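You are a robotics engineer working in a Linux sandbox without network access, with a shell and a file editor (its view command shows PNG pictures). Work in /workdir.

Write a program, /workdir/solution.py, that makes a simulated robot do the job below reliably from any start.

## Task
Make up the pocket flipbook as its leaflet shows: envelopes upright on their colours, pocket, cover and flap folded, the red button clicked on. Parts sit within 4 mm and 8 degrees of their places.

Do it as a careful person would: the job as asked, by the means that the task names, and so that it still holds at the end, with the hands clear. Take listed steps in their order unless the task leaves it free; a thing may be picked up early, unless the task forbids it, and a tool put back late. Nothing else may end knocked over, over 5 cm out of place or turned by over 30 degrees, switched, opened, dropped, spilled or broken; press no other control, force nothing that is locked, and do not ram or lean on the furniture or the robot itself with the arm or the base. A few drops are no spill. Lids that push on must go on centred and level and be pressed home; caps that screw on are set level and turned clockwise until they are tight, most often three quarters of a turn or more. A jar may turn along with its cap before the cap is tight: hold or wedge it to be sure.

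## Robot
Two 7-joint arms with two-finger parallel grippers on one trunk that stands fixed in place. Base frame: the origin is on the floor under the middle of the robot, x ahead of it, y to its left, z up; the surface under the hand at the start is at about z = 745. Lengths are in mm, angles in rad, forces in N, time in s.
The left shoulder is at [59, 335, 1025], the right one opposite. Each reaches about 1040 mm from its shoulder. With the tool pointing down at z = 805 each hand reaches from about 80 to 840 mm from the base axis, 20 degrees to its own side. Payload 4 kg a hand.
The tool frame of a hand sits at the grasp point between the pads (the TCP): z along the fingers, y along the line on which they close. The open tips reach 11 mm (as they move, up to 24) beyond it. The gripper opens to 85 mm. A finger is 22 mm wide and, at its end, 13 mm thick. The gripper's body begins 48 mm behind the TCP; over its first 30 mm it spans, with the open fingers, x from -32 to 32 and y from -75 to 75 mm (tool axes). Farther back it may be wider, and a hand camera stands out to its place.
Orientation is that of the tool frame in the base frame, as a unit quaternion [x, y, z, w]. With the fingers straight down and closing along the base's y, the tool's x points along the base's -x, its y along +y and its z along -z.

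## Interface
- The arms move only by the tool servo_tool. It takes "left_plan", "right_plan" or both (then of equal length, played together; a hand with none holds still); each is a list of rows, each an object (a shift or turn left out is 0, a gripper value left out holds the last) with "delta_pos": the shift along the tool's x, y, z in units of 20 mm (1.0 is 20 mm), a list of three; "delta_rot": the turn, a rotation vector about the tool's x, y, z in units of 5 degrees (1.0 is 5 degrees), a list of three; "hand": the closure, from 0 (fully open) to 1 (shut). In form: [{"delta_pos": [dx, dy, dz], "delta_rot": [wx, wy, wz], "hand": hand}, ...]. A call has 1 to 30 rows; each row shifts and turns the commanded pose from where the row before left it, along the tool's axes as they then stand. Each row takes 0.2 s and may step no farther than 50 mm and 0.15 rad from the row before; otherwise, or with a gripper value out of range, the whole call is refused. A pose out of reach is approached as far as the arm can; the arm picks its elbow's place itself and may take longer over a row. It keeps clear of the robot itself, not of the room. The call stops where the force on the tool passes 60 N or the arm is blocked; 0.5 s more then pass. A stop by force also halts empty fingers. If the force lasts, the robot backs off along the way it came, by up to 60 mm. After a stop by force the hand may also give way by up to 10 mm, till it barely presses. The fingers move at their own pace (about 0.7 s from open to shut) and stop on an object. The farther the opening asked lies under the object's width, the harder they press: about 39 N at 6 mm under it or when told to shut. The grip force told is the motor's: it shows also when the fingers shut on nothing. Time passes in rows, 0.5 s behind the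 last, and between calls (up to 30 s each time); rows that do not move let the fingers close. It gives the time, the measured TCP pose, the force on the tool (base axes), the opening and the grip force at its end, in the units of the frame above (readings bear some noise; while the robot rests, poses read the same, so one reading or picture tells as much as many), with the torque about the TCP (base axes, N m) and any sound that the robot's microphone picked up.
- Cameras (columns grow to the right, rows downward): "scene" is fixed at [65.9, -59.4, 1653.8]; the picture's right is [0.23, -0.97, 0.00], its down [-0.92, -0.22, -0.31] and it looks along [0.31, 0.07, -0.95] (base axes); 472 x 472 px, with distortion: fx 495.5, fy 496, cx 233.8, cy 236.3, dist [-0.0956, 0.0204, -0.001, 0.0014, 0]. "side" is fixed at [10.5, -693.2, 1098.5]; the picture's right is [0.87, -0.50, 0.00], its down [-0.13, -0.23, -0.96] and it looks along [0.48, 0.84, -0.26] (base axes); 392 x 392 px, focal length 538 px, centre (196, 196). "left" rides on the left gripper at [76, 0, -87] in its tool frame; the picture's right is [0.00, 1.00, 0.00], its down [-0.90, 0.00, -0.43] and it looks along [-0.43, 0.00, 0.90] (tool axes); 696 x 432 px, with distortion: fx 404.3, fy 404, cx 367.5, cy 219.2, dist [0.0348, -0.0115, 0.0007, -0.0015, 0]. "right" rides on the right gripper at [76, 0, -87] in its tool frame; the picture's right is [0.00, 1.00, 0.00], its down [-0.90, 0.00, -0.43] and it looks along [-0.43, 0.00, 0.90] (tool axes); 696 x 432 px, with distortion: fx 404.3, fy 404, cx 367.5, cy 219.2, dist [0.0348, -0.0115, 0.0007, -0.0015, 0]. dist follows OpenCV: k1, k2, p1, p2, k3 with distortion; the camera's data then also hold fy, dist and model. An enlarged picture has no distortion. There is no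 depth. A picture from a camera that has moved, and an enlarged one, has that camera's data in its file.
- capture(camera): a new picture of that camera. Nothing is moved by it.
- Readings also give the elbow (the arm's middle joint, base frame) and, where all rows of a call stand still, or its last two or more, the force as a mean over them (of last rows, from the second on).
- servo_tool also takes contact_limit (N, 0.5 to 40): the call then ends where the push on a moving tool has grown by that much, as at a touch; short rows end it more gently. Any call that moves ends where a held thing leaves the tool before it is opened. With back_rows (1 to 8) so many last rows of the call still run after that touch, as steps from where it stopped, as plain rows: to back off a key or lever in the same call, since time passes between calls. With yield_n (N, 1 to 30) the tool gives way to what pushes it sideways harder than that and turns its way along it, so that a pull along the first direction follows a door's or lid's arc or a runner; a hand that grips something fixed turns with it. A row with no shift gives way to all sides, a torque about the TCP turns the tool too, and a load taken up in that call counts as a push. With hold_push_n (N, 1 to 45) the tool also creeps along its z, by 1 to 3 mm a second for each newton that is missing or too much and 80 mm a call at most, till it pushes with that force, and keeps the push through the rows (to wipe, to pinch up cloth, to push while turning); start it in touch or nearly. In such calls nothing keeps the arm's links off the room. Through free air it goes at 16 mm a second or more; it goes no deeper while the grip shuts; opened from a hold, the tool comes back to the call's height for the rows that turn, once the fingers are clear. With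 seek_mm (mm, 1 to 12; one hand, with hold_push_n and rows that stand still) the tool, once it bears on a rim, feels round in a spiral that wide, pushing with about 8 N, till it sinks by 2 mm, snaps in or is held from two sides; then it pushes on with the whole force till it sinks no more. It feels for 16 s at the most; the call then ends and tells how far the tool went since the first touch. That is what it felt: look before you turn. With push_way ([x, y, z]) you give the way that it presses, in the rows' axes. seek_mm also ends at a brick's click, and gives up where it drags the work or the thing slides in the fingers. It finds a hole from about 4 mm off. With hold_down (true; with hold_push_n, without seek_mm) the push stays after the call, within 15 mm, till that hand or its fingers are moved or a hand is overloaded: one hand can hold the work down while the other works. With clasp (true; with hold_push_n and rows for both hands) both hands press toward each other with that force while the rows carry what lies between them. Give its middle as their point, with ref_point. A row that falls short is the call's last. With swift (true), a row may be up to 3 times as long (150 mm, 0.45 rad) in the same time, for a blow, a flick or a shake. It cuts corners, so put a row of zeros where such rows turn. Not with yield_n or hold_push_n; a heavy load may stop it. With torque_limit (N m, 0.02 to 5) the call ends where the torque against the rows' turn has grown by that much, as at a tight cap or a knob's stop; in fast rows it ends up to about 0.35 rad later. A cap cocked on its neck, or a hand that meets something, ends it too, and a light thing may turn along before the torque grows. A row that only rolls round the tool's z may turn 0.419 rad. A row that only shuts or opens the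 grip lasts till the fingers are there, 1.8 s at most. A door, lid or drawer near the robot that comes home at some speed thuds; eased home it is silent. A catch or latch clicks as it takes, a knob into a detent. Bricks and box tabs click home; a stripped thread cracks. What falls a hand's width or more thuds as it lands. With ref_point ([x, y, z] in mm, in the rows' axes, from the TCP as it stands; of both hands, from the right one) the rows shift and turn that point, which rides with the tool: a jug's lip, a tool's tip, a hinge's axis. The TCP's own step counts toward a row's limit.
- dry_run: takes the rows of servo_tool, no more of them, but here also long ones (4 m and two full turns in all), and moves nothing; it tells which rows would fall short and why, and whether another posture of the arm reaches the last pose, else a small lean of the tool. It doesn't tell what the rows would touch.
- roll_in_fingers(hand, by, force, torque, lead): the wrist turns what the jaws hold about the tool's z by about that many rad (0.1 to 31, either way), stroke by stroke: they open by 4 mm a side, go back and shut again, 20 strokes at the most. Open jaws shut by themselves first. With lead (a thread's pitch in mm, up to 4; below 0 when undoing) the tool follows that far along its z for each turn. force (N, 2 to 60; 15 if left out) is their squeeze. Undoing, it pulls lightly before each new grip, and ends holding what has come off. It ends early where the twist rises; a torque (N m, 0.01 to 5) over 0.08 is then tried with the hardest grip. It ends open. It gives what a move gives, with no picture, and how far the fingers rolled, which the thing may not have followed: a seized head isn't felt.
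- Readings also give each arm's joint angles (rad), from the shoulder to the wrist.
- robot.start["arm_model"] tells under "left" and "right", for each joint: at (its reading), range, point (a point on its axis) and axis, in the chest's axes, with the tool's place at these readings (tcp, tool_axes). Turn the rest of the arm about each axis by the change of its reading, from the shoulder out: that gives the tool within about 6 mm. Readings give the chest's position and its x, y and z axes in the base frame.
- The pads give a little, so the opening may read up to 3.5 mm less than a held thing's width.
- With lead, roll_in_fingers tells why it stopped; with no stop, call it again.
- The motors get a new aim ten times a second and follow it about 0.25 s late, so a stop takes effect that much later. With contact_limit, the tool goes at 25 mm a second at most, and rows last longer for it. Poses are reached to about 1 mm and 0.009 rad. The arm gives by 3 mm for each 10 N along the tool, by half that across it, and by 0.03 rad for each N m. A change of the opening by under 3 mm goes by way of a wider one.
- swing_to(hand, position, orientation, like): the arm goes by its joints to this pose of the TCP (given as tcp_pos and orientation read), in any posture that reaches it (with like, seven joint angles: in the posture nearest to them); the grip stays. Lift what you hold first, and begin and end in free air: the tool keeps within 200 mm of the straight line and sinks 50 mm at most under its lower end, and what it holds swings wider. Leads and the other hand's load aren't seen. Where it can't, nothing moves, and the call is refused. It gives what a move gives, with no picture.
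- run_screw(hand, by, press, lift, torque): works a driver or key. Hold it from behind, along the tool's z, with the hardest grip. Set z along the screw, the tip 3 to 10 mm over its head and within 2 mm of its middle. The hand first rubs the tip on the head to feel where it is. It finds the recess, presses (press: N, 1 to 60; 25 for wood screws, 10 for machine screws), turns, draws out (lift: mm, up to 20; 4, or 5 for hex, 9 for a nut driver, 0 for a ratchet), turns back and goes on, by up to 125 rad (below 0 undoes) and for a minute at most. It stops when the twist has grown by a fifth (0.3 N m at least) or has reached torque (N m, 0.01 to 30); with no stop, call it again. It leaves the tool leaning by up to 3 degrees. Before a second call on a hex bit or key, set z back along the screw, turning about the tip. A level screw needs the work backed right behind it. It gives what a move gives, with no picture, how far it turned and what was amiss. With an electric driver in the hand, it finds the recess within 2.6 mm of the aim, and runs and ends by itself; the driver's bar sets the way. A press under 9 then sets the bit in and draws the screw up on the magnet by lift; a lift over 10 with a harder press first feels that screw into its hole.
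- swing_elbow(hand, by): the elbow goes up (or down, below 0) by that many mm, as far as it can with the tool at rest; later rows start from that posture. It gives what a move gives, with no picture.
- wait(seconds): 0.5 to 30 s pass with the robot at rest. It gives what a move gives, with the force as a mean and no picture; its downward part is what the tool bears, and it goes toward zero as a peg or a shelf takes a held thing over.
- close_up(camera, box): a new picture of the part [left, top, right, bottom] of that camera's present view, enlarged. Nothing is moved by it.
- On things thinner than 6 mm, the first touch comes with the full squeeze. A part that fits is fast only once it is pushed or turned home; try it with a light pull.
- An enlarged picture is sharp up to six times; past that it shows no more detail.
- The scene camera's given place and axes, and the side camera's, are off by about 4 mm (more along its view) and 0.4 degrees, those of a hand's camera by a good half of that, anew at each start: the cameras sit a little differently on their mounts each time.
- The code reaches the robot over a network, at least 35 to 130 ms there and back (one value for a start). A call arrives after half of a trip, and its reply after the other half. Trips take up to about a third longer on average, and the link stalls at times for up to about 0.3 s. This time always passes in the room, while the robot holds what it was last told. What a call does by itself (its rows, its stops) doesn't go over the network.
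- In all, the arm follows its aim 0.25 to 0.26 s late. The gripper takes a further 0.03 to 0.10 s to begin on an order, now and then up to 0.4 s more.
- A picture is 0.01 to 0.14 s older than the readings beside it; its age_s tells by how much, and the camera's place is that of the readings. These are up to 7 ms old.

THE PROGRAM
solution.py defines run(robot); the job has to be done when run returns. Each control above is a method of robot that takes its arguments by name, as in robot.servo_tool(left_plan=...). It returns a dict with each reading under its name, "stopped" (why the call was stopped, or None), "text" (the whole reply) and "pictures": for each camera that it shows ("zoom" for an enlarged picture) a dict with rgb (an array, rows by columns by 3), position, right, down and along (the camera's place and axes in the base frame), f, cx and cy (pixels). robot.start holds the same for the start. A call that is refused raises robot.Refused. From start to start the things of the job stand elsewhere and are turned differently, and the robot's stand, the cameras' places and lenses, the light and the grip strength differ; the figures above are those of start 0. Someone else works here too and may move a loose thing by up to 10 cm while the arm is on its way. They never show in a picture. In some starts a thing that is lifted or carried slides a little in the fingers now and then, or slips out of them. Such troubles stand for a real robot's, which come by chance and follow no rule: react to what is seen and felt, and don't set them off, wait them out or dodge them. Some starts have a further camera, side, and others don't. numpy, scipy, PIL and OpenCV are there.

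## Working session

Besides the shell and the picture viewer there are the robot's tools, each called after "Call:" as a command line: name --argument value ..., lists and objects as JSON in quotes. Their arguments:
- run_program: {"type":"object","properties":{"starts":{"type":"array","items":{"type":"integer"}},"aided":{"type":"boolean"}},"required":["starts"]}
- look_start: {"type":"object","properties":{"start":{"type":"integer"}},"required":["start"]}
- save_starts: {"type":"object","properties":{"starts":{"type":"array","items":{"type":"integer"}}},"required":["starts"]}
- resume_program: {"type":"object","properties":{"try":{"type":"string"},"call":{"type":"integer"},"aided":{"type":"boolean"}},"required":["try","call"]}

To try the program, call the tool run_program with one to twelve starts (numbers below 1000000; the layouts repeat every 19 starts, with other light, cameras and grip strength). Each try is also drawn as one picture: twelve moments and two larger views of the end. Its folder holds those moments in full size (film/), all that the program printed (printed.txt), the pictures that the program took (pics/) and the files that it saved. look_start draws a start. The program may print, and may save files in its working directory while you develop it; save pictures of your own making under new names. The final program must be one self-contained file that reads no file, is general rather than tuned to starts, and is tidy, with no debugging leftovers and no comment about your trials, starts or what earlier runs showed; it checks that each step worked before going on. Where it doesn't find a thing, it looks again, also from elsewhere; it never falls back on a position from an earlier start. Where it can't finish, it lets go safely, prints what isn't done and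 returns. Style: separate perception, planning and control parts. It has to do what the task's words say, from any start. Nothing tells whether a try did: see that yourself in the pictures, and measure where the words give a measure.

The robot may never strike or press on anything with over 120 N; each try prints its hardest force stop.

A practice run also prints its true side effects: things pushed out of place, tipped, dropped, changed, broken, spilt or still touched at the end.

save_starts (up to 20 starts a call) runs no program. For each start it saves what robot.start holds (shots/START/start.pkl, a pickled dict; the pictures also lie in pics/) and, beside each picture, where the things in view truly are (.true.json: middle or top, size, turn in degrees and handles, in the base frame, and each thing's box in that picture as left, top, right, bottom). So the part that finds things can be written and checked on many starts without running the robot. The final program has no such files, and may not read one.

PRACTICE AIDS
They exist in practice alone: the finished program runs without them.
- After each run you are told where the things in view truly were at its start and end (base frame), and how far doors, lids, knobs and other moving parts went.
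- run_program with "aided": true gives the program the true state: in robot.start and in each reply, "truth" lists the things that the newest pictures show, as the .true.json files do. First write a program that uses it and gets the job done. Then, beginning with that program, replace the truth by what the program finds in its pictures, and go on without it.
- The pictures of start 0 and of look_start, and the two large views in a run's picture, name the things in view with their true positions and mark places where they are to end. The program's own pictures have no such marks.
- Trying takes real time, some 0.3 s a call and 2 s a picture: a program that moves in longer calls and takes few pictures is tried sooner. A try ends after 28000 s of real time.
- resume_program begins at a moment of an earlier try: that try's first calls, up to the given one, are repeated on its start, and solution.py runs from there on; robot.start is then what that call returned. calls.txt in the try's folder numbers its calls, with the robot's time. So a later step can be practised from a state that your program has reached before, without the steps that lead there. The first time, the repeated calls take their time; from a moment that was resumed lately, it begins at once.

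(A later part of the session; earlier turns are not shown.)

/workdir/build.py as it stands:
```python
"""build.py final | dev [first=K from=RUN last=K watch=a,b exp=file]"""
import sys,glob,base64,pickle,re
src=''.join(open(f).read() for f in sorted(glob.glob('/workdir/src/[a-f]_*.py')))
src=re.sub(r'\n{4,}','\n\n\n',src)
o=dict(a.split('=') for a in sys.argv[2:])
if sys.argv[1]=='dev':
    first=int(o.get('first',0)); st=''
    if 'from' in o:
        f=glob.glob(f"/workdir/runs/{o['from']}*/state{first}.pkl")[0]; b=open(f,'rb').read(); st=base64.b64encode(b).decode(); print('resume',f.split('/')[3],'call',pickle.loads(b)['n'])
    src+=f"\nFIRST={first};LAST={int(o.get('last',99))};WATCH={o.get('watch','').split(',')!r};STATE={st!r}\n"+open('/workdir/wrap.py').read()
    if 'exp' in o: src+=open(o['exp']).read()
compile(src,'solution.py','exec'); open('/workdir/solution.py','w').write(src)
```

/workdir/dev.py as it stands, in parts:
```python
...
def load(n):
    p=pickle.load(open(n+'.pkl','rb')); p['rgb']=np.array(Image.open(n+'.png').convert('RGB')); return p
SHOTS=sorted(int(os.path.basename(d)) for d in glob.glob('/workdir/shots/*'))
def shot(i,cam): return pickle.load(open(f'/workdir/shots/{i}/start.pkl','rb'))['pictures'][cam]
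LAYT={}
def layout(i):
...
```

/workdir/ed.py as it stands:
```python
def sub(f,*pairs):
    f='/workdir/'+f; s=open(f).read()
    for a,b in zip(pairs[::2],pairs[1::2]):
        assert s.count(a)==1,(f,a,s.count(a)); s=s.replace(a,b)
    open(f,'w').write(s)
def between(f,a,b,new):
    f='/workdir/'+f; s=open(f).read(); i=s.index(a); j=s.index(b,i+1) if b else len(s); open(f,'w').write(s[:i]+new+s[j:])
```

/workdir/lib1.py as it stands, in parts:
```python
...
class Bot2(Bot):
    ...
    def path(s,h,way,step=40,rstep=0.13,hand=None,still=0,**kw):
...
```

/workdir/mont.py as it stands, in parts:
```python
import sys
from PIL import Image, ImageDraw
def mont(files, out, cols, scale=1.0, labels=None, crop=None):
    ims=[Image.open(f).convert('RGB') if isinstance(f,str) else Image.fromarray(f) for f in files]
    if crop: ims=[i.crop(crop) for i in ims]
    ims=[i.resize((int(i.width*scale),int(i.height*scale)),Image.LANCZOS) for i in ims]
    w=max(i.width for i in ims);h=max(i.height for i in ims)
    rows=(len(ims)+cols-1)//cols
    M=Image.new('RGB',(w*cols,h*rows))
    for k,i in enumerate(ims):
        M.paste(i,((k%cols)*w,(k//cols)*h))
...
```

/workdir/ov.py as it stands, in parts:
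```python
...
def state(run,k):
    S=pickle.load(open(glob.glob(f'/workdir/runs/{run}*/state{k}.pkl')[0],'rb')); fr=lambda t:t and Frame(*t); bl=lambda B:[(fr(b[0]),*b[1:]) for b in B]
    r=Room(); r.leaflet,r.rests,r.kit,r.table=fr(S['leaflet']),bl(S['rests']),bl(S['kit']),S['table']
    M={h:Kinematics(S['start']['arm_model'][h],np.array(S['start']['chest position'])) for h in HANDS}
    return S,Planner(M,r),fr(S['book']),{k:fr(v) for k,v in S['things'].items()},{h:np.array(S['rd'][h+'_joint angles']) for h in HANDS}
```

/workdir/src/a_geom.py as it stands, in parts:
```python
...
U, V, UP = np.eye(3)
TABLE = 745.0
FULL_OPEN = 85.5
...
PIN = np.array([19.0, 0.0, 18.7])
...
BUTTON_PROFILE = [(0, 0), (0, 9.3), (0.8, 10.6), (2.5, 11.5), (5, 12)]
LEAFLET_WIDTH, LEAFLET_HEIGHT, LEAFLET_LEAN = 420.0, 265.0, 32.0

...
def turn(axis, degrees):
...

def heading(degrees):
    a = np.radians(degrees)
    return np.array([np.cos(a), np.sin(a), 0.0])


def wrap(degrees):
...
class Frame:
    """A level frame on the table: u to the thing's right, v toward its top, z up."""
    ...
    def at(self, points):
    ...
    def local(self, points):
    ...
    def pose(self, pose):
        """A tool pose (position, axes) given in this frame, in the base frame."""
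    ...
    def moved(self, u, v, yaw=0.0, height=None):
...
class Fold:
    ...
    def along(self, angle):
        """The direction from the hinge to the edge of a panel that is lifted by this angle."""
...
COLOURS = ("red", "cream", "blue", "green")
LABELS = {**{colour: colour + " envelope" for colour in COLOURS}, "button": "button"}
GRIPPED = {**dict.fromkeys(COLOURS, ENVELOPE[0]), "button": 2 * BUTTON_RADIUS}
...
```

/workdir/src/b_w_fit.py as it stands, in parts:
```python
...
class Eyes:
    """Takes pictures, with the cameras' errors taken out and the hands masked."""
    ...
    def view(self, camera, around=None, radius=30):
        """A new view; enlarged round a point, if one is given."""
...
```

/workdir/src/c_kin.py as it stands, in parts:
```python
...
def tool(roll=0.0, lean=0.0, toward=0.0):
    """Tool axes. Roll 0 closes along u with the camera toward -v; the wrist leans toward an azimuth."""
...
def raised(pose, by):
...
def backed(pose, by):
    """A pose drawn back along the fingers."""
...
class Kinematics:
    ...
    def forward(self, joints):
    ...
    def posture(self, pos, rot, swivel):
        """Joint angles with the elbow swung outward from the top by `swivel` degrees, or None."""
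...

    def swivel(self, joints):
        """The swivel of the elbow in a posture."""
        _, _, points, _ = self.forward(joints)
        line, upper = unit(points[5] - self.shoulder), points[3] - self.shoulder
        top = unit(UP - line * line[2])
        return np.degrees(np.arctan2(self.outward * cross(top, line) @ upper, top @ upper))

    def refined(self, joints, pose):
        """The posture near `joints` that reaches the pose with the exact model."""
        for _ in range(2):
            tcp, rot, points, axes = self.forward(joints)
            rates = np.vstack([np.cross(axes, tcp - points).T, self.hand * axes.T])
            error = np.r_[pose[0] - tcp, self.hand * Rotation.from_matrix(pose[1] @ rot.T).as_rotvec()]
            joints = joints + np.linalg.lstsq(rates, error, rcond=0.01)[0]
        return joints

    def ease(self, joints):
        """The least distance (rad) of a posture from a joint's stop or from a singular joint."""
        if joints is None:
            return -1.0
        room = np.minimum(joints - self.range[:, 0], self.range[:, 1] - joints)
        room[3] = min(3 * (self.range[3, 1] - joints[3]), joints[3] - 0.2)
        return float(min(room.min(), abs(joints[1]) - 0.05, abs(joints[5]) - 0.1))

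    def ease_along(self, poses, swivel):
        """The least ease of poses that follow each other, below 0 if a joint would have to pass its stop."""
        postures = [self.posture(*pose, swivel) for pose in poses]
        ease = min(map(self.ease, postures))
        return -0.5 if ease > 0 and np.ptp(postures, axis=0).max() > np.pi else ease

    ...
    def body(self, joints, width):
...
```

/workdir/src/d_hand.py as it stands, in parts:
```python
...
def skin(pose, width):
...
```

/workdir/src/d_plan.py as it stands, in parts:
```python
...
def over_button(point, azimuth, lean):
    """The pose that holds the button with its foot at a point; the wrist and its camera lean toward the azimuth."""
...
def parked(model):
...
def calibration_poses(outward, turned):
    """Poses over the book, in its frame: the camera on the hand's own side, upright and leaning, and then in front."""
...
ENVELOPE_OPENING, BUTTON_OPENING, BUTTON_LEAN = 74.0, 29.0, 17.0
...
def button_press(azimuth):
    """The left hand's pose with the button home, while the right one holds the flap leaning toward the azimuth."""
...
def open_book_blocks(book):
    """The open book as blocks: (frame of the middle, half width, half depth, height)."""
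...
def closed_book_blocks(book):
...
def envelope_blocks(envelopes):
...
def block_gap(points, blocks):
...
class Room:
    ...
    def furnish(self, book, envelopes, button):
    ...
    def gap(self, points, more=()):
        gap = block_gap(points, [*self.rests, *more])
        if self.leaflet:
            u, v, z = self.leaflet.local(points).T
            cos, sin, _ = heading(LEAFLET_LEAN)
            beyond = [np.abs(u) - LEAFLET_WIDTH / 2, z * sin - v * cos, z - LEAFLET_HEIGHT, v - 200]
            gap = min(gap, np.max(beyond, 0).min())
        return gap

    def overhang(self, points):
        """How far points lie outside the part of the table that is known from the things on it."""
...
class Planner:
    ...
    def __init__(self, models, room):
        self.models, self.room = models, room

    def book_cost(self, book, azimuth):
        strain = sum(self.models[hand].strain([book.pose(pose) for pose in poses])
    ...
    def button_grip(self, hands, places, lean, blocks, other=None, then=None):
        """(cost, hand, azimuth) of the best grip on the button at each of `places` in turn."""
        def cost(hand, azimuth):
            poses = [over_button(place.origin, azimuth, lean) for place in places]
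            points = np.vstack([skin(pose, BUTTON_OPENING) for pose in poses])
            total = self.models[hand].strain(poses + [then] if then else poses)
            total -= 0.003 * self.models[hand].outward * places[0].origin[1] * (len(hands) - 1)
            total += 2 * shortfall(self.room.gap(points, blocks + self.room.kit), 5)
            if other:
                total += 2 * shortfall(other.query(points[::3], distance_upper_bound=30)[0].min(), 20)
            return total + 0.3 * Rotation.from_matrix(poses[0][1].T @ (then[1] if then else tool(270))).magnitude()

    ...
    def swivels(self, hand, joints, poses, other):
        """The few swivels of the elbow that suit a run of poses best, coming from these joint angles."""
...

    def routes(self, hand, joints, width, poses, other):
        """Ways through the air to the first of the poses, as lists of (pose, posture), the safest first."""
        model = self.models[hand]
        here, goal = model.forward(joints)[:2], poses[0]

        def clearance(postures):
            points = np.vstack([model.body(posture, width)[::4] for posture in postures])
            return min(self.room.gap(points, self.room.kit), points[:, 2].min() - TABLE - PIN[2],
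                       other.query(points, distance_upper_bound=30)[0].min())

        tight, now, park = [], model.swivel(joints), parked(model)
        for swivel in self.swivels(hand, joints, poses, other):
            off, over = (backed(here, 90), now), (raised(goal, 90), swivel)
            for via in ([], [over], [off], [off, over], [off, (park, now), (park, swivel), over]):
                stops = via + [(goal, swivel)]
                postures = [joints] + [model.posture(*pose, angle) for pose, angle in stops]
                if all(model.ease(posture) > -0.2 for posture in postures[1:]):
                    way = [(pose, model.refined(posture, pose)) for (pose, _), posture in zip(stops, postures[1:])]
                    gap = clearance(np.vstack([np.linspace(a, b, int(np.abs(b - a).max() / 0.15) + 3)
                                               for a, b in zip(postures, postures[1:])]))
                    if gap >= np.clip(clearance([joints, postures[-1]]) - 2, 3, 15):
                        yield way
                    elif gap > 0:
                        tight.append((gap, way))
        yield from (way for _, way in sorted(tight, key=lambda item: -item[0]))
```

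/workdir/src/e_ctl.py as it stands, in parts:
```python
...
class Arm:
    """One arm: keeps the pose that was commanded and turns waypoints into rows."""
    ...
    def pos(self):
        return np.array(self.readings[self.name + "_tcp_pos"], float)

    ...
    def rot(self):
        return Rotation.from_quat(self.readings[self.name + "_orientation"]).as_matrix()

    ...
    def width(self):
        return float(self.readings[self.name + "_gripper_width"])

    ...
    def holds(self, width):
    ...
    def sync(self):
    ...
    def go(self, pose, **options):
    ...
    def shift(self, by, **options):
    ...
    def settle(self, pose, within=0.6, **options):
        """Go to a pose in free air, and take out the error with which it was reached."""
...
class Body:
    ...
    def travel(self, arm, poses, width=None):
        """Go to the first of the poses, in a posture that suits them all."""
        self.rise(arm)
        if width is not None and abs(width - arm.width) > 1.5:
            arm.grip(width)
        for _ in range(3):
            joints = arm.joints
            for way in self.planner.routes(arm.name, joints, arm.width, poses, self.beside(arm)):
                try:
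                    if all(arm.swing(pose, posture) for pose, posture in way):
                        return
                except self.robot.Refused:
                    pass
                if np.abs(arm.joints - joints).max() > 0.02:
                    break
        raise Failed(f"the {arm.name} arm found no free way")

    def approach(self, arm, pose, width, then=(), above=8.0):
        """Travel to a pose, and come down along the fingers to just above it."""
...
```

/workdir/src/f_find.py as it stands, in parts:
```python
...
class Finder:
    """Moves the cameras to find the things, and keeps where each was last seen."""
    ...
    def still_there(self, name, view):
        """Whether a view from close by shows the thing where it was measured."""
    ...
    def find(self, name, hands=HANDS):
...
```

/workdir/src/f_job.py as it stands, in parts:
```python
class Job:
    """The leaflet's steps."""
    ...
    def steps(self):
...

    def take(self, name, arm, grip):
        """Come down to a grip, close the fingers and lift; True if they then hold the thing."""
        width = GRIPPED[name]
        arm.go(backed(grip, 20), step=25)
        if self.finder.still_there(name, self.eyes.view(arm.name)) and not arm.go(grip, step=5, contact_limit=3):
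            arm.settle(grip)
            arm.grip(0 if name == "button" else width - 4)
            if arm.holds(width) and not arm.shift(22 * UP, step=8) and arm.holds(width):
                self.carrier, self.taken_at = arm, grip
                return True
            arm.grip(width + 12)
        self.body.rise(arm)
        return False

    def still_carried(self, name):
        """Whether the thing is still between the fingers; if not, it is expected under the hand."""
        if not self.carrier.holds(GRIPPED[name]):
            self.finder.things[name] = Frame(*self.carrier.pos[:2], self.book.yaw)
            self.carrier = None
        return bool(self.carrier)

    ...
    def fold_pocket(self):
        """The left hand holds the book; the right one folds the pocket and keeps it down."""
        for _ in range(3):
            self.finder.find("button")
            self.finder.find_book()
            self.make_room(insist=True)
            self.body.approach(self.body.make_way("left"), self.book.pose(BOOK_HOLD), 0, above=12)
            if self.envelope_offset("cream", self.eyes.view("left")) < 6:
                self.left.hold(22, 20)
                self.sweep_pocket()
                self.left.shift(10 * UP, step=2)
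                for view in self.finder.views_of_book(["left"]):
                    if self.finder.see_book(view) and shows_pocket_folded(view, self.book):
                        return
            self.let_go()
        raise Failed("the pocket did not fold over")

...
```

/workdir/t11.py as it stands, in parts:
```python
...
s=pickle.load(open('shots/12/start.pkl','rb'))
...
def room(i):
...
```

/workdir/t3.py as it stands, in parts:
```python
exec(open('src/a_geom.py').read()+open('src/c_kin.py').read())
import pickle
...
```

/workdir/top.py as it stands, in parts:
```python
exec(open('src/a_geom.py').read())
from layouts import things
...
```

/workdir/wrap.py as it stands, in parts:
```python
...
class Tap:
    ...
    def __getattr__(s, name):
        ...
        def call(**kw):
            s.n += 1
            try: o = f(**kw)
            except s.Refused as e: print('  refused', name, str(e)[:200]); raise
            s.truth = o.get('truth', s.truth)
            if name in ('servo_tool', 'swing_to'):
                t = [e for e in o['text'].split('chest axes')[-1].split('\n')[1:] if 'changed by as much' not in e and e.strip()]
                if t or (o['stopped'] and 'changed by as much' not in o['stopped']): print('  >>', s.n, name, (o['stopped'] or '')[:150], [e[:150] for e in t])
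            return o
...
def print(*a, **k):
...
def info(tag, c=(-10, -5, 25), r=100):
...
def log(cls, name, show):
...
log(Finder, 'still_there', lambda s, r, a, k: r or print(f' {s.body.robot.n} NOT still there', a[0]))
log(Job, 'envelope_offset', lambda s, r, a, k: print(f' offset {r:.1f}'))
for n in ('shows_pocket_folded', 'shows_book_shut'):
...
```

```bash
cd /workdir; cat > /tmp/a.py <<'E'
exec(open('/workdir/ov.py').read())
for run in ('053_start33','053_start21'):
    S,P,book,things,J=state(run,9)
    L,R=P.models['left'],P.models['right']
    other=cKDTree(R.body(J['right'],0))
    press=book.pose(button_press(S['az'])); b=things['button']
    c,hand,az=P.button_grip(['left'],[b],BUTTON_LEAN,closed_book_blocks(book),other,press)
    grip=over_button(b.origin,az,BUTTON_LEAN); poses=[backed(grip,75),grip,press]
    sw=P.swivels('left',J['left'],poses,other)
    print(run,c,az,sw,grip[0],[L.posture(*p,sw[0]) for p in poses],L.forward(L.posture(*grip,sw[0]))[2][[3,5]],P.room.gap(skin(grip,29)),P.room.gap(skin(grip,29),P.room.kit), P.room.leaflet.local(b.origin))
print(L.range.T)
E
python /tmp/a.py; sed -n 238,248p runs/053_start33/calls.txt; sed -n 276,284p runs/053_start21/calls.txt;  python mont.py /tmp/m.png 2 1 runs/053_start21/v277_left.png runs/053_start21/v279_left.png
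```

```text
053_start33 1.6115156116610496 75 [0, 50, 10] [239.02  64.2  772.75] [array([ 0.65,  0.31, -0.  ,  2.4 , -0.73,  0.42, -1.29]), array([ 0.72,  0.57,  0.  ,  2.43, -1.55,  0.26, -0.5 ]), array([ 0.79,  0.96, -0.  ,  1.25, -0.18,  1.19, -0.51])] [[ 232.91  184.8  1380.09]
 [ 261.91  150.84 1068.77]] 64.59167514564278 58.70231367961924 [  32.11 -330.06    0.  ]
053_start21 0.6832744430957784 225 [30, 20, 10] [460.16  99.61 772.75] [array([ 0.25,  0.73, -0.81,  1.81,  0.95,  1.08,  0.83]), array([ 0.26,  0.86, -0.72,  1.86,  1.11,  0.95,  0.72]), array([ 0.43,  0.98, -0.64,  1.41,  0.35,  1.11, -0.99])] [[ 367.69  255.23 1302.1 ]
 [ 391.29   39.09 1075.03]] 5.252320625451716 5.252320625451716 [-105.86  -23.51    0.  ]
[[-3.05 -2.2  -3.05  0.03 -3.05 -2.04 -3.05]
 [ 3.05  2.2   3.05  2.53  3.05  2.04  3.05]]
238 492.2 s servo_tool
239 492.3 s capture
240 494.2 s servo_tool
241 495.0 s servo_tool
242 496.2 s servo_tool
243 497.4 s servo_tool
244 498.4 s servo_tool
245 507.6 s close_up
246 507.8 s close_up
247 510.0 s swing_to
248 511.4 s servo_tool
276 539.4 s swing_to
277 539.5 s capture
278 541.0 s servo_tool
279 541.1 s capture
280 543.1 s servo_tool
281 544.4 s servo_tool
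282 554.6 s swing_to
283 554.7 s capture
284 556.2 s servo_tool
```

View /tmp/m.png

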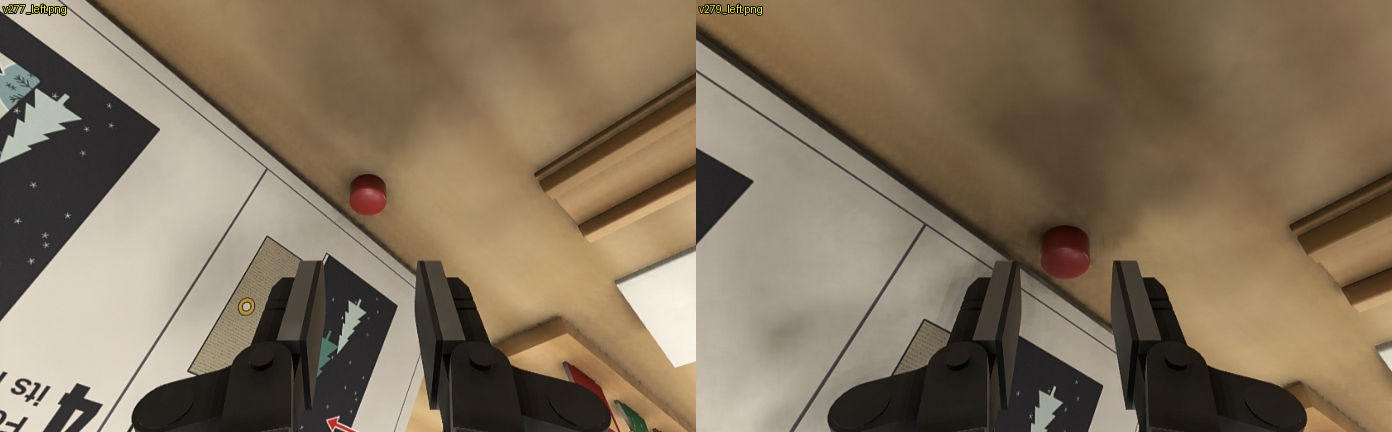

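```bash
cd /workdir; cat > /tmp/a.py <<'E'
exec(open('/workdir/ov.py').read())
for d in sorted(glob.glob('runs/05[23]*')):
    if not os.path.exists(d+'/state1.pkl'): continue
    S,P,book,things,J=state(d[5:],1); i=int(d.split('start')[1]); L=layout(i)['leaflet']
    print(i,L and P.room.leaflet and (L.local(P.room.leaflet.origin)[:2],round(wrap(P.room.leaflet.yaw-L.yaw),1)),end='; ')
print([t for t in layout(21)['all'] if 'leaflet' in t['name']])
E
python /tmp/a.py; cat > exp.py <<'E'
def experiment(J):
    a=J.left; m=a.model; a.sync(); r=J.body.robot
    print('now',a.pos,np.round(a.joints,2).tolist(),m.swivel(a.joints),'right',J.right.pos,np.round(J.right.joints,2).tolist())
    here=(a.pos,a.rot); now=m.swivel(a.joints)
    press=J.book.pose(button_press(J.flap_azimuth))
    def tr(tag,pose,like):
        try:
            o=r.swing_to(hand='left',position=pose[0].tolist(),orientation=Rotation.from_matrix(pose[1]).as_quat().tolist(),**({} if like is None else dict(like=like.tolist())))
            a.readings.update(o); print(tag,'ok',a.pos,np.round(a.joints,2).tolist()); return True
        except r.Refused: print(tag,'refused',like is not None and np.round(like,2).tolist())
    for d in (90,60,30):
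        p=backed(here,d)
        if tr(f'off{d}',p,m.refined(m.posture(*p,now),p)) or tr(f'off{d} nolike',p,None): break
    for h in (135,45):
        p=raised(press,h)
        if tr(f'press{h}',p,m.refined(m.posture(*p,30),p)) or tr(f'press{h} nolike',p,None): break
    info('x',(0,0,200),400)
E
python build.py dev first=9 from=053_start33 exp=exp.py
```

```text
resume 053_start33 call 232Traceback (most recent call last):
  File "/tmp/a.py", line 4, in <module>
    S,P,book,things,J=state(d[5:],1); i=int(d.split('start')[1]); L=layout(i)['leaflet']
                                                                    ~~~~~~^^^
  File "<string>", line 18, in layout
TypeError: 'dict' object is not callable
```

Call:
resume_program --try "053_start33" --call 244 --aided true

```text
start 33: the program ran to its end; ended at 499 s after 11 calls; force stops 0; side effects: folio flap is still touched; folio button is still touched; picture: runs/054_start33/film.png
truly, at the start (base frame, mm): scored flipbook middle [382.0, -55.0, 755.0], turned -86.0 degrees; hook-backed envelope middle [420.0, 162.0, 759.0], turned -96.0 degrees; hook-backed envelope middle [269.0, -161.0, 759.0], turned -114.0 degrees; hook-backed envelope middle [347.0, -196.0, 759.0], turned -114.0 degrees; hook-backed envelope middle [335.0, 170.0, 759.0], turned -96.0 degrees; closure button middle [237.0, 56.0, 751.0], turned -135.0 degrees; envelope rest middle [377.0, 166.0, 751.0], turned -6.0 degrees; snowy roof middle [372.0, 298.0, 775.0], turned -90.0 degrees; scored flipbook closure flap middle [387.0, -125.0, 752.0], turned to 22.0 degrees (shut 90.0, open 0.0); window wall middle [469.0, 330.0, 780.0], turned -90.0 degrees; tall fir half middle [531.0, 310.0, 797.0], turned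 -90.0 degrees; scored flipbook wing middle [386.0, -103.0, 746.0], turned to -0.0 degrees (shut 90.0, open 0.0); envelope rest middle [308.0, -179.0, 751.0], turned -24.0 degrees; scored flipbook cover middle [376.0, 38.0, 751.0], turned to 6.9 degrees (shut 90.0, open 0.0); scored flipbook pocket middle [304.0, -72.0, 751.0], turned to 20.0 degrees (shut 90.0, open 0.0); gable wall middle [531.0, 394.0, 806.0], turned -90.0 degrees
truly, at the end (base frame, mm): scored flipbook middle [386.0, -53.0, 755.0], turned -87.0 degrees; hook-backed envelope middle [417.0, -48.0, 750.0], turned 93.0 degrees; hook-backed envelope middle [355.0, -52.0, 752.0], turned 93.0 degrees; hook-backed envelope middle [418.0, -50.0, 748.0], turned -86.0 degrees; hook-backed envelope middle [357.0, -54.0, 748.0], turned -86.0 degrees; closure button middle [242.0, 73.0, 829.0], turned -135.0 degrees; scored flipbook pocket middle [339.0, -67.0, 749.0], turned to 130.9 degrees (shut 90.0, open 0.0); scored flipbook gusset middle [325.0, -56.0, 747.0], turned to 47.0 degrees (shut 90.0, open 0.0); scored flipbook closure flap middle [388.0, -76.0, 756.0], turned to 82.9 degrees (shut 90.0, open 0.0); scored flipbook wing middle [389.0, -95.0, 751.0], turned to 98.0 degrees (shut 90.0, open 0.0); scored flipbook cover middle [386.0, -50.0, 755.0], turned to 98.0 degrees (shut 90.0, open 0.0); scored flipbook spine middle [384.0, -9.0, 750.0], turned to 82.2 degrees (shut 90.0, open 0.0); envelope rest middle [308.0, -179.0, 751.0], turned -24.0 degrees; envelope rest middle [377.0, 166.0, 751.0], turned -6.0 degrees; battery tea light middle [270.0, 305.0, 763.0], turned -90.0 degrees; snowy roof middle [372.0, 298.0, 775.0], turned -90.0 degrees
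truly, parts that move: scored flipbook closure flap turns from 90 (shut) to 0 (open) degrees: 22 at the start, -0.3 to 82.9 on the way, 82.9 at the end; scored flipbook wing turns from 90 (shut) to 0 (open) degrees: -0 at the start, -2 to 110.2 on the way, 98 at the end; scored flipbook cover turns from 90 (shut) to 0 (open) degrees: 6.9 at the start, 2.9 to 98.1 on the way, 98 at the end; scored flipbook pocket turns from 90 (shut) to 0 (open) degrees: 20 at the start, 20 to 155.3 on the way, 130.9 at the end; scored flipbook spine turns from 90 (shut) to 0 (open) degrees: -0 at the start, -3.2 to 83 on the way, 82.2 at the end; scored flipbook gusset turns from 90 (shut) to 0 (open) degrees: -0 at the start, -0 to 47 on the way, 47 at the end
```

```bash
cd /workdir; cat runs/054*/log.txt; sed -i 's/S,P,book,things,J=state/S,P,book,th,J=state/' /tmp/a.py; python /tmp/a.py
```

```text
now [241.2  72.9 821.6] [-0.17, 0.9, -1.35, 2.38, 1.28, 0.67, 2.9] 53.85919331383142 right [341.2 -78.8 782. ] [0.79, 0.93, -0.7, 2.16, 1.42, 1.26, 0.49]
  refused swing_to it found no way there; nothing moved
off90 refused [-0.47, 0.75, -1.65, 2.28, 0.8, 0.83, -2.96]
  refused swing_to it found no way there; nothing moved
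off90 nolike refused False
  refused swing_to it found no way there; nothing moved
off60 refused [-0.37, 0.8, -1.55, 2.32, 0.94, 0.77, -3.09]
  refused swing_to it found no way there; nothing moved
off60 nolike refused False
off30 ok [244.   81.3 850.7] [-0.27, 0.87, -1.48, 2.36, 1.12, 0.75, 3.03]
  refused swing_to it found no way there; nothing moved
press135 refused [0.49, 0.89, -0.67, 1.09, 0.29, 1.5, -0.87]
  refused swing_to it found no way there; nothing moved
press135 nolike refused False
  refused swing_to it found no way there; nothing moved
press45 refused [0.49, 0.99, -0.63, 1.2, 0.33, 1.31, -0.87]
  refused swing_to it found no way there; nothing moved
press45 nolike refused False
   # x g47 p131 s82 c98 w98 f83 [-1.7  1. ] -1.0 0
13 (array([3.32, 2.75]), -0.8); 16 (array([-2.97,  0.02]), 0.3); 22 None; 31 None; 7 (array([-0.28,  0.21]), 0.6); 20 (array([-4.78,  3.99]), -1.5); 21 (array([-4.72,  3.21]), -1.0); 25 None; 27 (array([0.77, 3.97]), 1.2); 28 None; 29 None; 30 (array([-2.34, -1.15]), 0.2); 33 (array([ 0.01, -0.01]), -0.2); 34 None; 36 (array([-3.33,  1.35]), 0.3); 37 (array([2.23, 1.44]), 0.6); 38 (array([-1.5 ,  1.67]), -1.4); [{'name': 'pocket flipbook leaflet', 'centre': [570.0, -16.0, 878.0], 'size': [420.0, 193.0, 265.0], 'yaw': -95.0, 'tilt': 0, 'foot_top_z': [745.0, 1010.0], 'box': [-2, 65, 372, 450]}]
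```

```bash
cd /workdir; cat > /tmp/e.py <<'E'
from ed import *
between('src/c_kin.py','    def swivel(self','    def refined','')
sub('src/c_kin.py','''        for _ in range(2):
            tcp, rot, points''','''        for _ in range(3):
            tcp, rot, points''',
'''        return -0.5 if ease > 0 and np.ptp(postures, axis=0).max() > np.pi else ease''',
'''        return -0.5 if ease > -0.5 and np.ptp(postures, axis=0).max() > np.pi else ease''',
'''    def ease(self''','''    def reaching(self, pose, swivel):
        """The exact posture for a pose and a swivel, or None."""
        joints = self.posture(*pose, swivel)
        return None if joints is None else self.refined(joints, pose)

    def ease(self''')
between('src/d_plan.py','    def routes(',None,'''    def routes(self, hand, joints, width, poses, other):
        """Ways through the air to the first of the poses, as lists of (pose, posture), the safest first."""
        model = self.models[hand]

        def clearances(postures):
            points = np.vstack([model.body(posture, width)[::4] for posture in postures])
            return np.array([self.room.gap(points), block_gap(points, self.room.kit), points[:, 2].min() - TABLE - PIN[2],
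                             other.query(points, distance_upper_bound=30)[0].min()])

        off, tight = model.refined(joints, backed(model.forward(joints)[:2], 80)), []
        for swivel in self.swivels(hand, joints, poses, other):
            goal, over, park = (model.reaching(pose, swivel) for pose in (poses[0], raised(poses[0], 90), parked(model)))
            aside = [np.r_[park[:4], wrist[4:]] for wrist in (joints, goal)]
            ends = clearances([joints, goal])
            for via in ([], [over], [off], [off, over], [off, *aside, over], [*aside, over], aside):
                if all(model.ease(posture) > -0.2 for posture in via):
                    way = [(model.forward(posture)[:2], posture) for posture in via] + [(poses[0], goal)]
                    gaps = clearances(np.vstack([np.linspace(a, b, int(np.abs(b - a).max() / 0.15) + 3)
                                                 for a, b in zip([joints, *via], [*via, goal])]))
                    lack = np.max(np.minimum(ends - 2, 15) - gaps)
                    if lack <= 0:
                        yield way
                    elif np.all(gaps > np.minimum(ends - 6, 0)):
                        tight.append((lack, way))
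        yield from (way for _, way in sorted(tight, key=lambda item: item[0]))
''')
sub('src/d_plan.py','gap = min(gap, np.max(beyond, 0).min())','gap = min(gap, np.max(beyond, 0).min() - LEAFLET_DOUBT)',
'''        self.models, self.room = models, room
''','''        self.models, self.room = models, room
        self.balked = []
''',
'''            if other:
                total += 2''','''            total += 6 * sum(np.linalg.norm(position - poses[0][0]) < 20 and angle_between(axes, poses[0][1]) < 0.5
                             for position, axes in self.balked)
            if other:
                total += 2''',
'Rotation.from_matrix(poses[0][1].T @ (then[1] if then else tool(270))).magnitude()','angle_between(poses[0][1], then[1] if then else tool(270))')
sub('src/a_geom.py','LEAFLET_WIDTH, LEAFLET_HEIGHT, LEAFLET_LEAN = 420.0, 265.0, 32.0','LEAFLET_WIDTH, LEAFLET_HEIGHT, LEAFLET_LEAN, LEAFLET_DOUBT = 420.0, 265.0, 32.0, 3.0',
'''def heading(''','''def angle_between(axes, other):
    return Rotation.from_matrix(axes.T @ other).magnitude()


def heading(''')
sub('src/e_ctl.py','''                if np.abs(arm.joints - joints).max() > 0.02:
                    break
''','''                if np.abs(arm.joints - joints).max() > 0.02:
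                    break
            else:
                break
''')
between('src/f_job.py','    def take(','    def still_carried','''    def take(self, name, arm, grip):
        """Come down to a grip, close the fingers and lift; True if they then hold the thing."""
        width = GRIPPED[name]
        arm.go(backed(grip, 20), step=25)
        if not self.finder.still_there(name, self.eyes.view(arm.name)):
            return False
        if arm.go(grip, step=5, contact_limit=3):
            self.planner.balked.append(grip)
            return False
        arm.settle(grip)
        arm.grip(0 if name == "button" else width - 4)
        if arm.holds(width) and not arm.shift(22 * UP, step=8) and arm.holds(width):
            self.carrier, self.taken_at = arm, grip
            return True
        arm.grip(width + 12)
        return False

''')
sub('wrap.py',"""except s.Refused as e: print('  refused', name, str(e)[:200]); raise""","""except s.Refused as e: s.n -= 1; print('  refused', name, str(e)[:60]); raise""",
"log(Job, 'envelope_offset'","log(Job, 'take', lambda s, r, a, k: r or print(f' {s.body.robot.n} TAKE FAILED', a[0], len(s.planner.balked), at(a[1]), a[1].force))\nlog(Job, 'envelope_offset'")
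E
python /tmp/e.py; cat t11.py
```

```text
exec(open('dev.py').read())
s=pickle.load(open('shots/12/start.pkl','rb'))
M={h:Kinematics(s['arm_model'][h],np.array(s['chest position'])) for h in('left','right')}
LF={3:(583,-96,-90),4:(676,-222,-135),6:(616,145,-93),9:(566,108,-85),10:(610,25,-95),12:(619,-1,-99),15:(575,-66,-91)}
def room(i):
    l=layout(i); lf=l['leaflet'] or Frame(*LF[i]); r=Room(); r.leaflet=lf; r.furnish(l['book'],[l[c] for c in COLOURS],l['button']); return l,r
if __name__=='__main__':
  for i in range(19):
    l,r=room(i); P=Planner(M,r); t=time.time(); B,az=P.book_place(l['book']); sp=P.button_place(l['button'],l['book'],B,az)
    sw=[B.pose(p) for p in flap_sweep(az)]; H=cKDTree(M['right'].body(M['right'].posture(*sw[-1],M['right'].best_swivel(sw)[0]),0))
    g=P.button_grip(['left'],[sp or l['button']],BUTTON_LEAN,closed_book_blocks(B),H,B.pose(button_press(az)))
    st=P.button_grip(M,[l['button'],sp],0,open_book_blocks(l['book'])) if sp else None
    env=[]
    for c in COLOURS:
        h,grip=P.envelope_grip(l[c],B.moved(*slot(c,5)[:2],0,2)); env.append(h[0]+f'{np.degrees(np.arcsin(grip[1][1,2])):.0f}{"F" if grip[1][1,0]>0 else ""}')
    print(i,np.round(l['book'].local(B.origin)[:2]),round(B.yaw-l['book'].yaw),az,f'cost {P.book_cost(B,az):.1f}','btn',np.round(B.local(l['button'].origin)[:2]),'->',sp and np.round(B.local(sp.origin)[:2]),f'pick {g[0]:.1f} az {wrap(g[2]-B.yaw):.0f}',st and (round(st[0],1),*st[1:]),env,f'{time.time()-t:.1f}s')
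```

```bash
cd /workdir; cat > mock.py <<'E'
"""kinematic dry run of the whole job: mock.py seed layouts..."""
exec(open('t11.py').read().split("if __name__")[0])
import sys
from multiprocessing import Pool
class Rob:
    class Refused(Exception): pass
    def __init__(r,start): r.start=start
def setq(a,q):
    p,R=a.model.forward(q)[:2]; n=a.name
    a.readings.update({n+'_tcp_pos':p,n+'_orientation':Rotation.from_matrix(R).as_quat(),n+'_joint angles':q})
def moveto(a,pose):
    q=a.joints; p0,R0=a.pos,a.rot; sp=Rotation.from_matrix(R0.T@pose[1]).as_rotvec(); n=int(max(np.linalg.norm(pose[0]-p0)/25,np.linalg.norm(sp)/.15))+1
    for k in range(1,n+1): q=a.model.refined(q,(p0+(pose[0]-p0)*k/n,R0@Rotation.from_rotvec(sp*k/n).as_matrix()))
    setq(a,q); a.aim,a.aim_rot=pose
    e=min((q-a.model.range[:,0]).min(),(a.model.range[:,1]-q).min())
    if e<-0.05: W.append(f'{STEP[:9]}:{a.name[0]} limit j{np.argmin(np.minimum(q-a.model.range[:,0],a.model.range[:,1]-q))+1} {e:.2f}')
def follow(a,way,width=None,**k):
    for p in way: moveto(a,p)
    if width is not None: a.grip(width)
    return False
Arm.follow=follow
Arm.settle=lambda a,pose,**k: moveto(a,pose)
Arm.grip=lambda a,w: a.readings.update({a.name+'_gripper_width':max(w,4)})
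Arm.touch=lambda a,by,*r: (moveto(a,(a.aim+by*0.4,a.aim_rot)),setattr(a,'clicked',True),True)[2]
Arm.press=lambda a,f,way=None,along=(),turned=0,**k: len(along) and moveto(a,(a.aim+along[-1],turn(UP,turned)@a.aim_rot))
Arm.holds=lambda a,w: True
def swing(a,pose,q): setq(a,q); a.aim,a.aim_rot=pose; N[0]+=1; return True
Arm.swing=swing
class FV:
    free=np.ones(1)
    def hide(s,*a): pass
Eyes.view=lambda *a,**k: FV()
Finder.see=Finder.see_book=Finder.still_there=lambda *a: True
Job.envelope_offset=lambda *a:0; Job.seat=lambda *a:True
find_snowflake=lambda *a:None; find_pin=lambda v,n,r:n; measure_button=lambda v,g,**k:g
shows_book_shut=shows_pocket_folded=lambda *a:True
def one(arg):
    global W,N,STEP
    seed,i=arg; rng=np.random.default_rng(seed*100+i); W=[];N=[0]; STEP='survey'
    l,r=room(i); J=Job(Rob(pickle.load(open(f'shots/{i}/start.pkl','rb')))); F=J.finder
    F.book=l['book']; F.things={n:l[n] for n in LABELS}; J.room.leaflet=r.leaflet.moved(*rng.normal(0,2*(seed>0),2)); t=time.time()
    if seed>0:
        while True:
            b=Frame(*(l['button'].origin+rng.uniform(30,100)*heading(rng.uniform(0,360)))[:2],0)
            if r.gap(b.at([[0,0,3]]),open_book_blocks(l['book'])+envelope_blocks([l[c] for c in COLOURS])+r.kit)>14 and r.overhang(b.origin)<30: break
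        F.things['button']=b
    b0=F.things['button']
    try:
        for a in J.body.arms.values(): J.body.park(a)
        for a in J.body.arms.values():
            for p in calibration_poses(a.model.outward,0): J.body.travel(a,[F.book.pose(p)],FULL_OPEN)
            J.body.park(a)
        for n in LABELS: F.find(n)
        J.room.furnish(F.book,[F.things[c] for c in COLOURS],F.things['button'])
        for STEP,f in J.steps()[1:]: f()
        o='ok'
    except Failed as e: o=f'FAILED {STEP}: {e}'
    return f"{seed}/{i} {o} swings {N[0]} btn {np.round(l['book'].local(b0.origin)[:2])}->{np.round(F.book.local(F.things['button'].origin)[:2])} {time.time()-t:.0f}s {sorted(set(W))[-4:]}"
cv2.setNumThreads(1)
with Pool(2) as P:
    for o in P.imap(one,[(int(sys.argv[1]),int(i)) for i in sys.argv[2:] or range(19)]): print(o,flush=True)
E
OMP_NUM_THREADS=1 OPENBLAS_NUM_THREADS=1 timeout 570 python mock.py 0
```

```text
0/0 ok swings 44 btn [ 53. 150.]->[ 10. 138.] 7s []
0/1 ok swings 43 btn [ 13. 108.]->[ 15. 111.] 8s []
0/2 ok swings 49 btn [ 99. -73.]->[-100.  -85.] 10s []
0/3 ok swings 51 btn [102.   2.]->[-85.  85.] 9s []
0/4 ok swings 44 btn [   7. -119.]->[-85.  85.] 9s []
0/5 ok swings 41 btn [-144. -121.]->[-132. -124.] 6s []
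0/6 ok swings 45 btn [ 163. -164.]->[-85.  85.] 9s []
0/7 ok swings 41 btn [176. 204.]->[-85.  85.] 8s []
0/8 ok swings 50 btn [123.  -7.]->[-85.  85.] 10s []
0/9 ok swings 42 btn [ 25. 107.]->[ 19. 107.] 6s []
0/10 ok swings 43 btn [  76. -130.]->[-85.  85.] 8s []
0/11 ok swings 49 btn [-157.  102.]->[-136.  102.] 7s []
0/12 ok swings 45 btn [ -31. -162.]->[-85.  85.] 9s []
0/13 ok swings 51 btn [-73. -85.]->[-85.  85.] 11s []
0/14 ok swings 54 btn [-121. -137.]->[-115. -140.] 9s []
0/15 ok swings 52 btn [219. 127.]->[-85.  85.] 10s []
0/16 ok swings 46 btn [ 93. -45.]->[-85. -85.] 9s []
0/17 ok swings 42 btn [  24. -118.]->[-85.  85.] 8s []
0/18 ok swings 44 btn [130. -97.]->[-85.  85.] 8s []
```

```bash
cd /workdir; export OMP_NUM_THREADS=1 OPENBLAS_NUM_THREADS=1; for s in 1 2 3 4 5; do timeout 200 python mock.py $s | grep -v "ok swings.*\[\]$"; done
```

```text
(no output)
```

```bash
cd /workdir; python build.py dev
```

```text
(no output)
```

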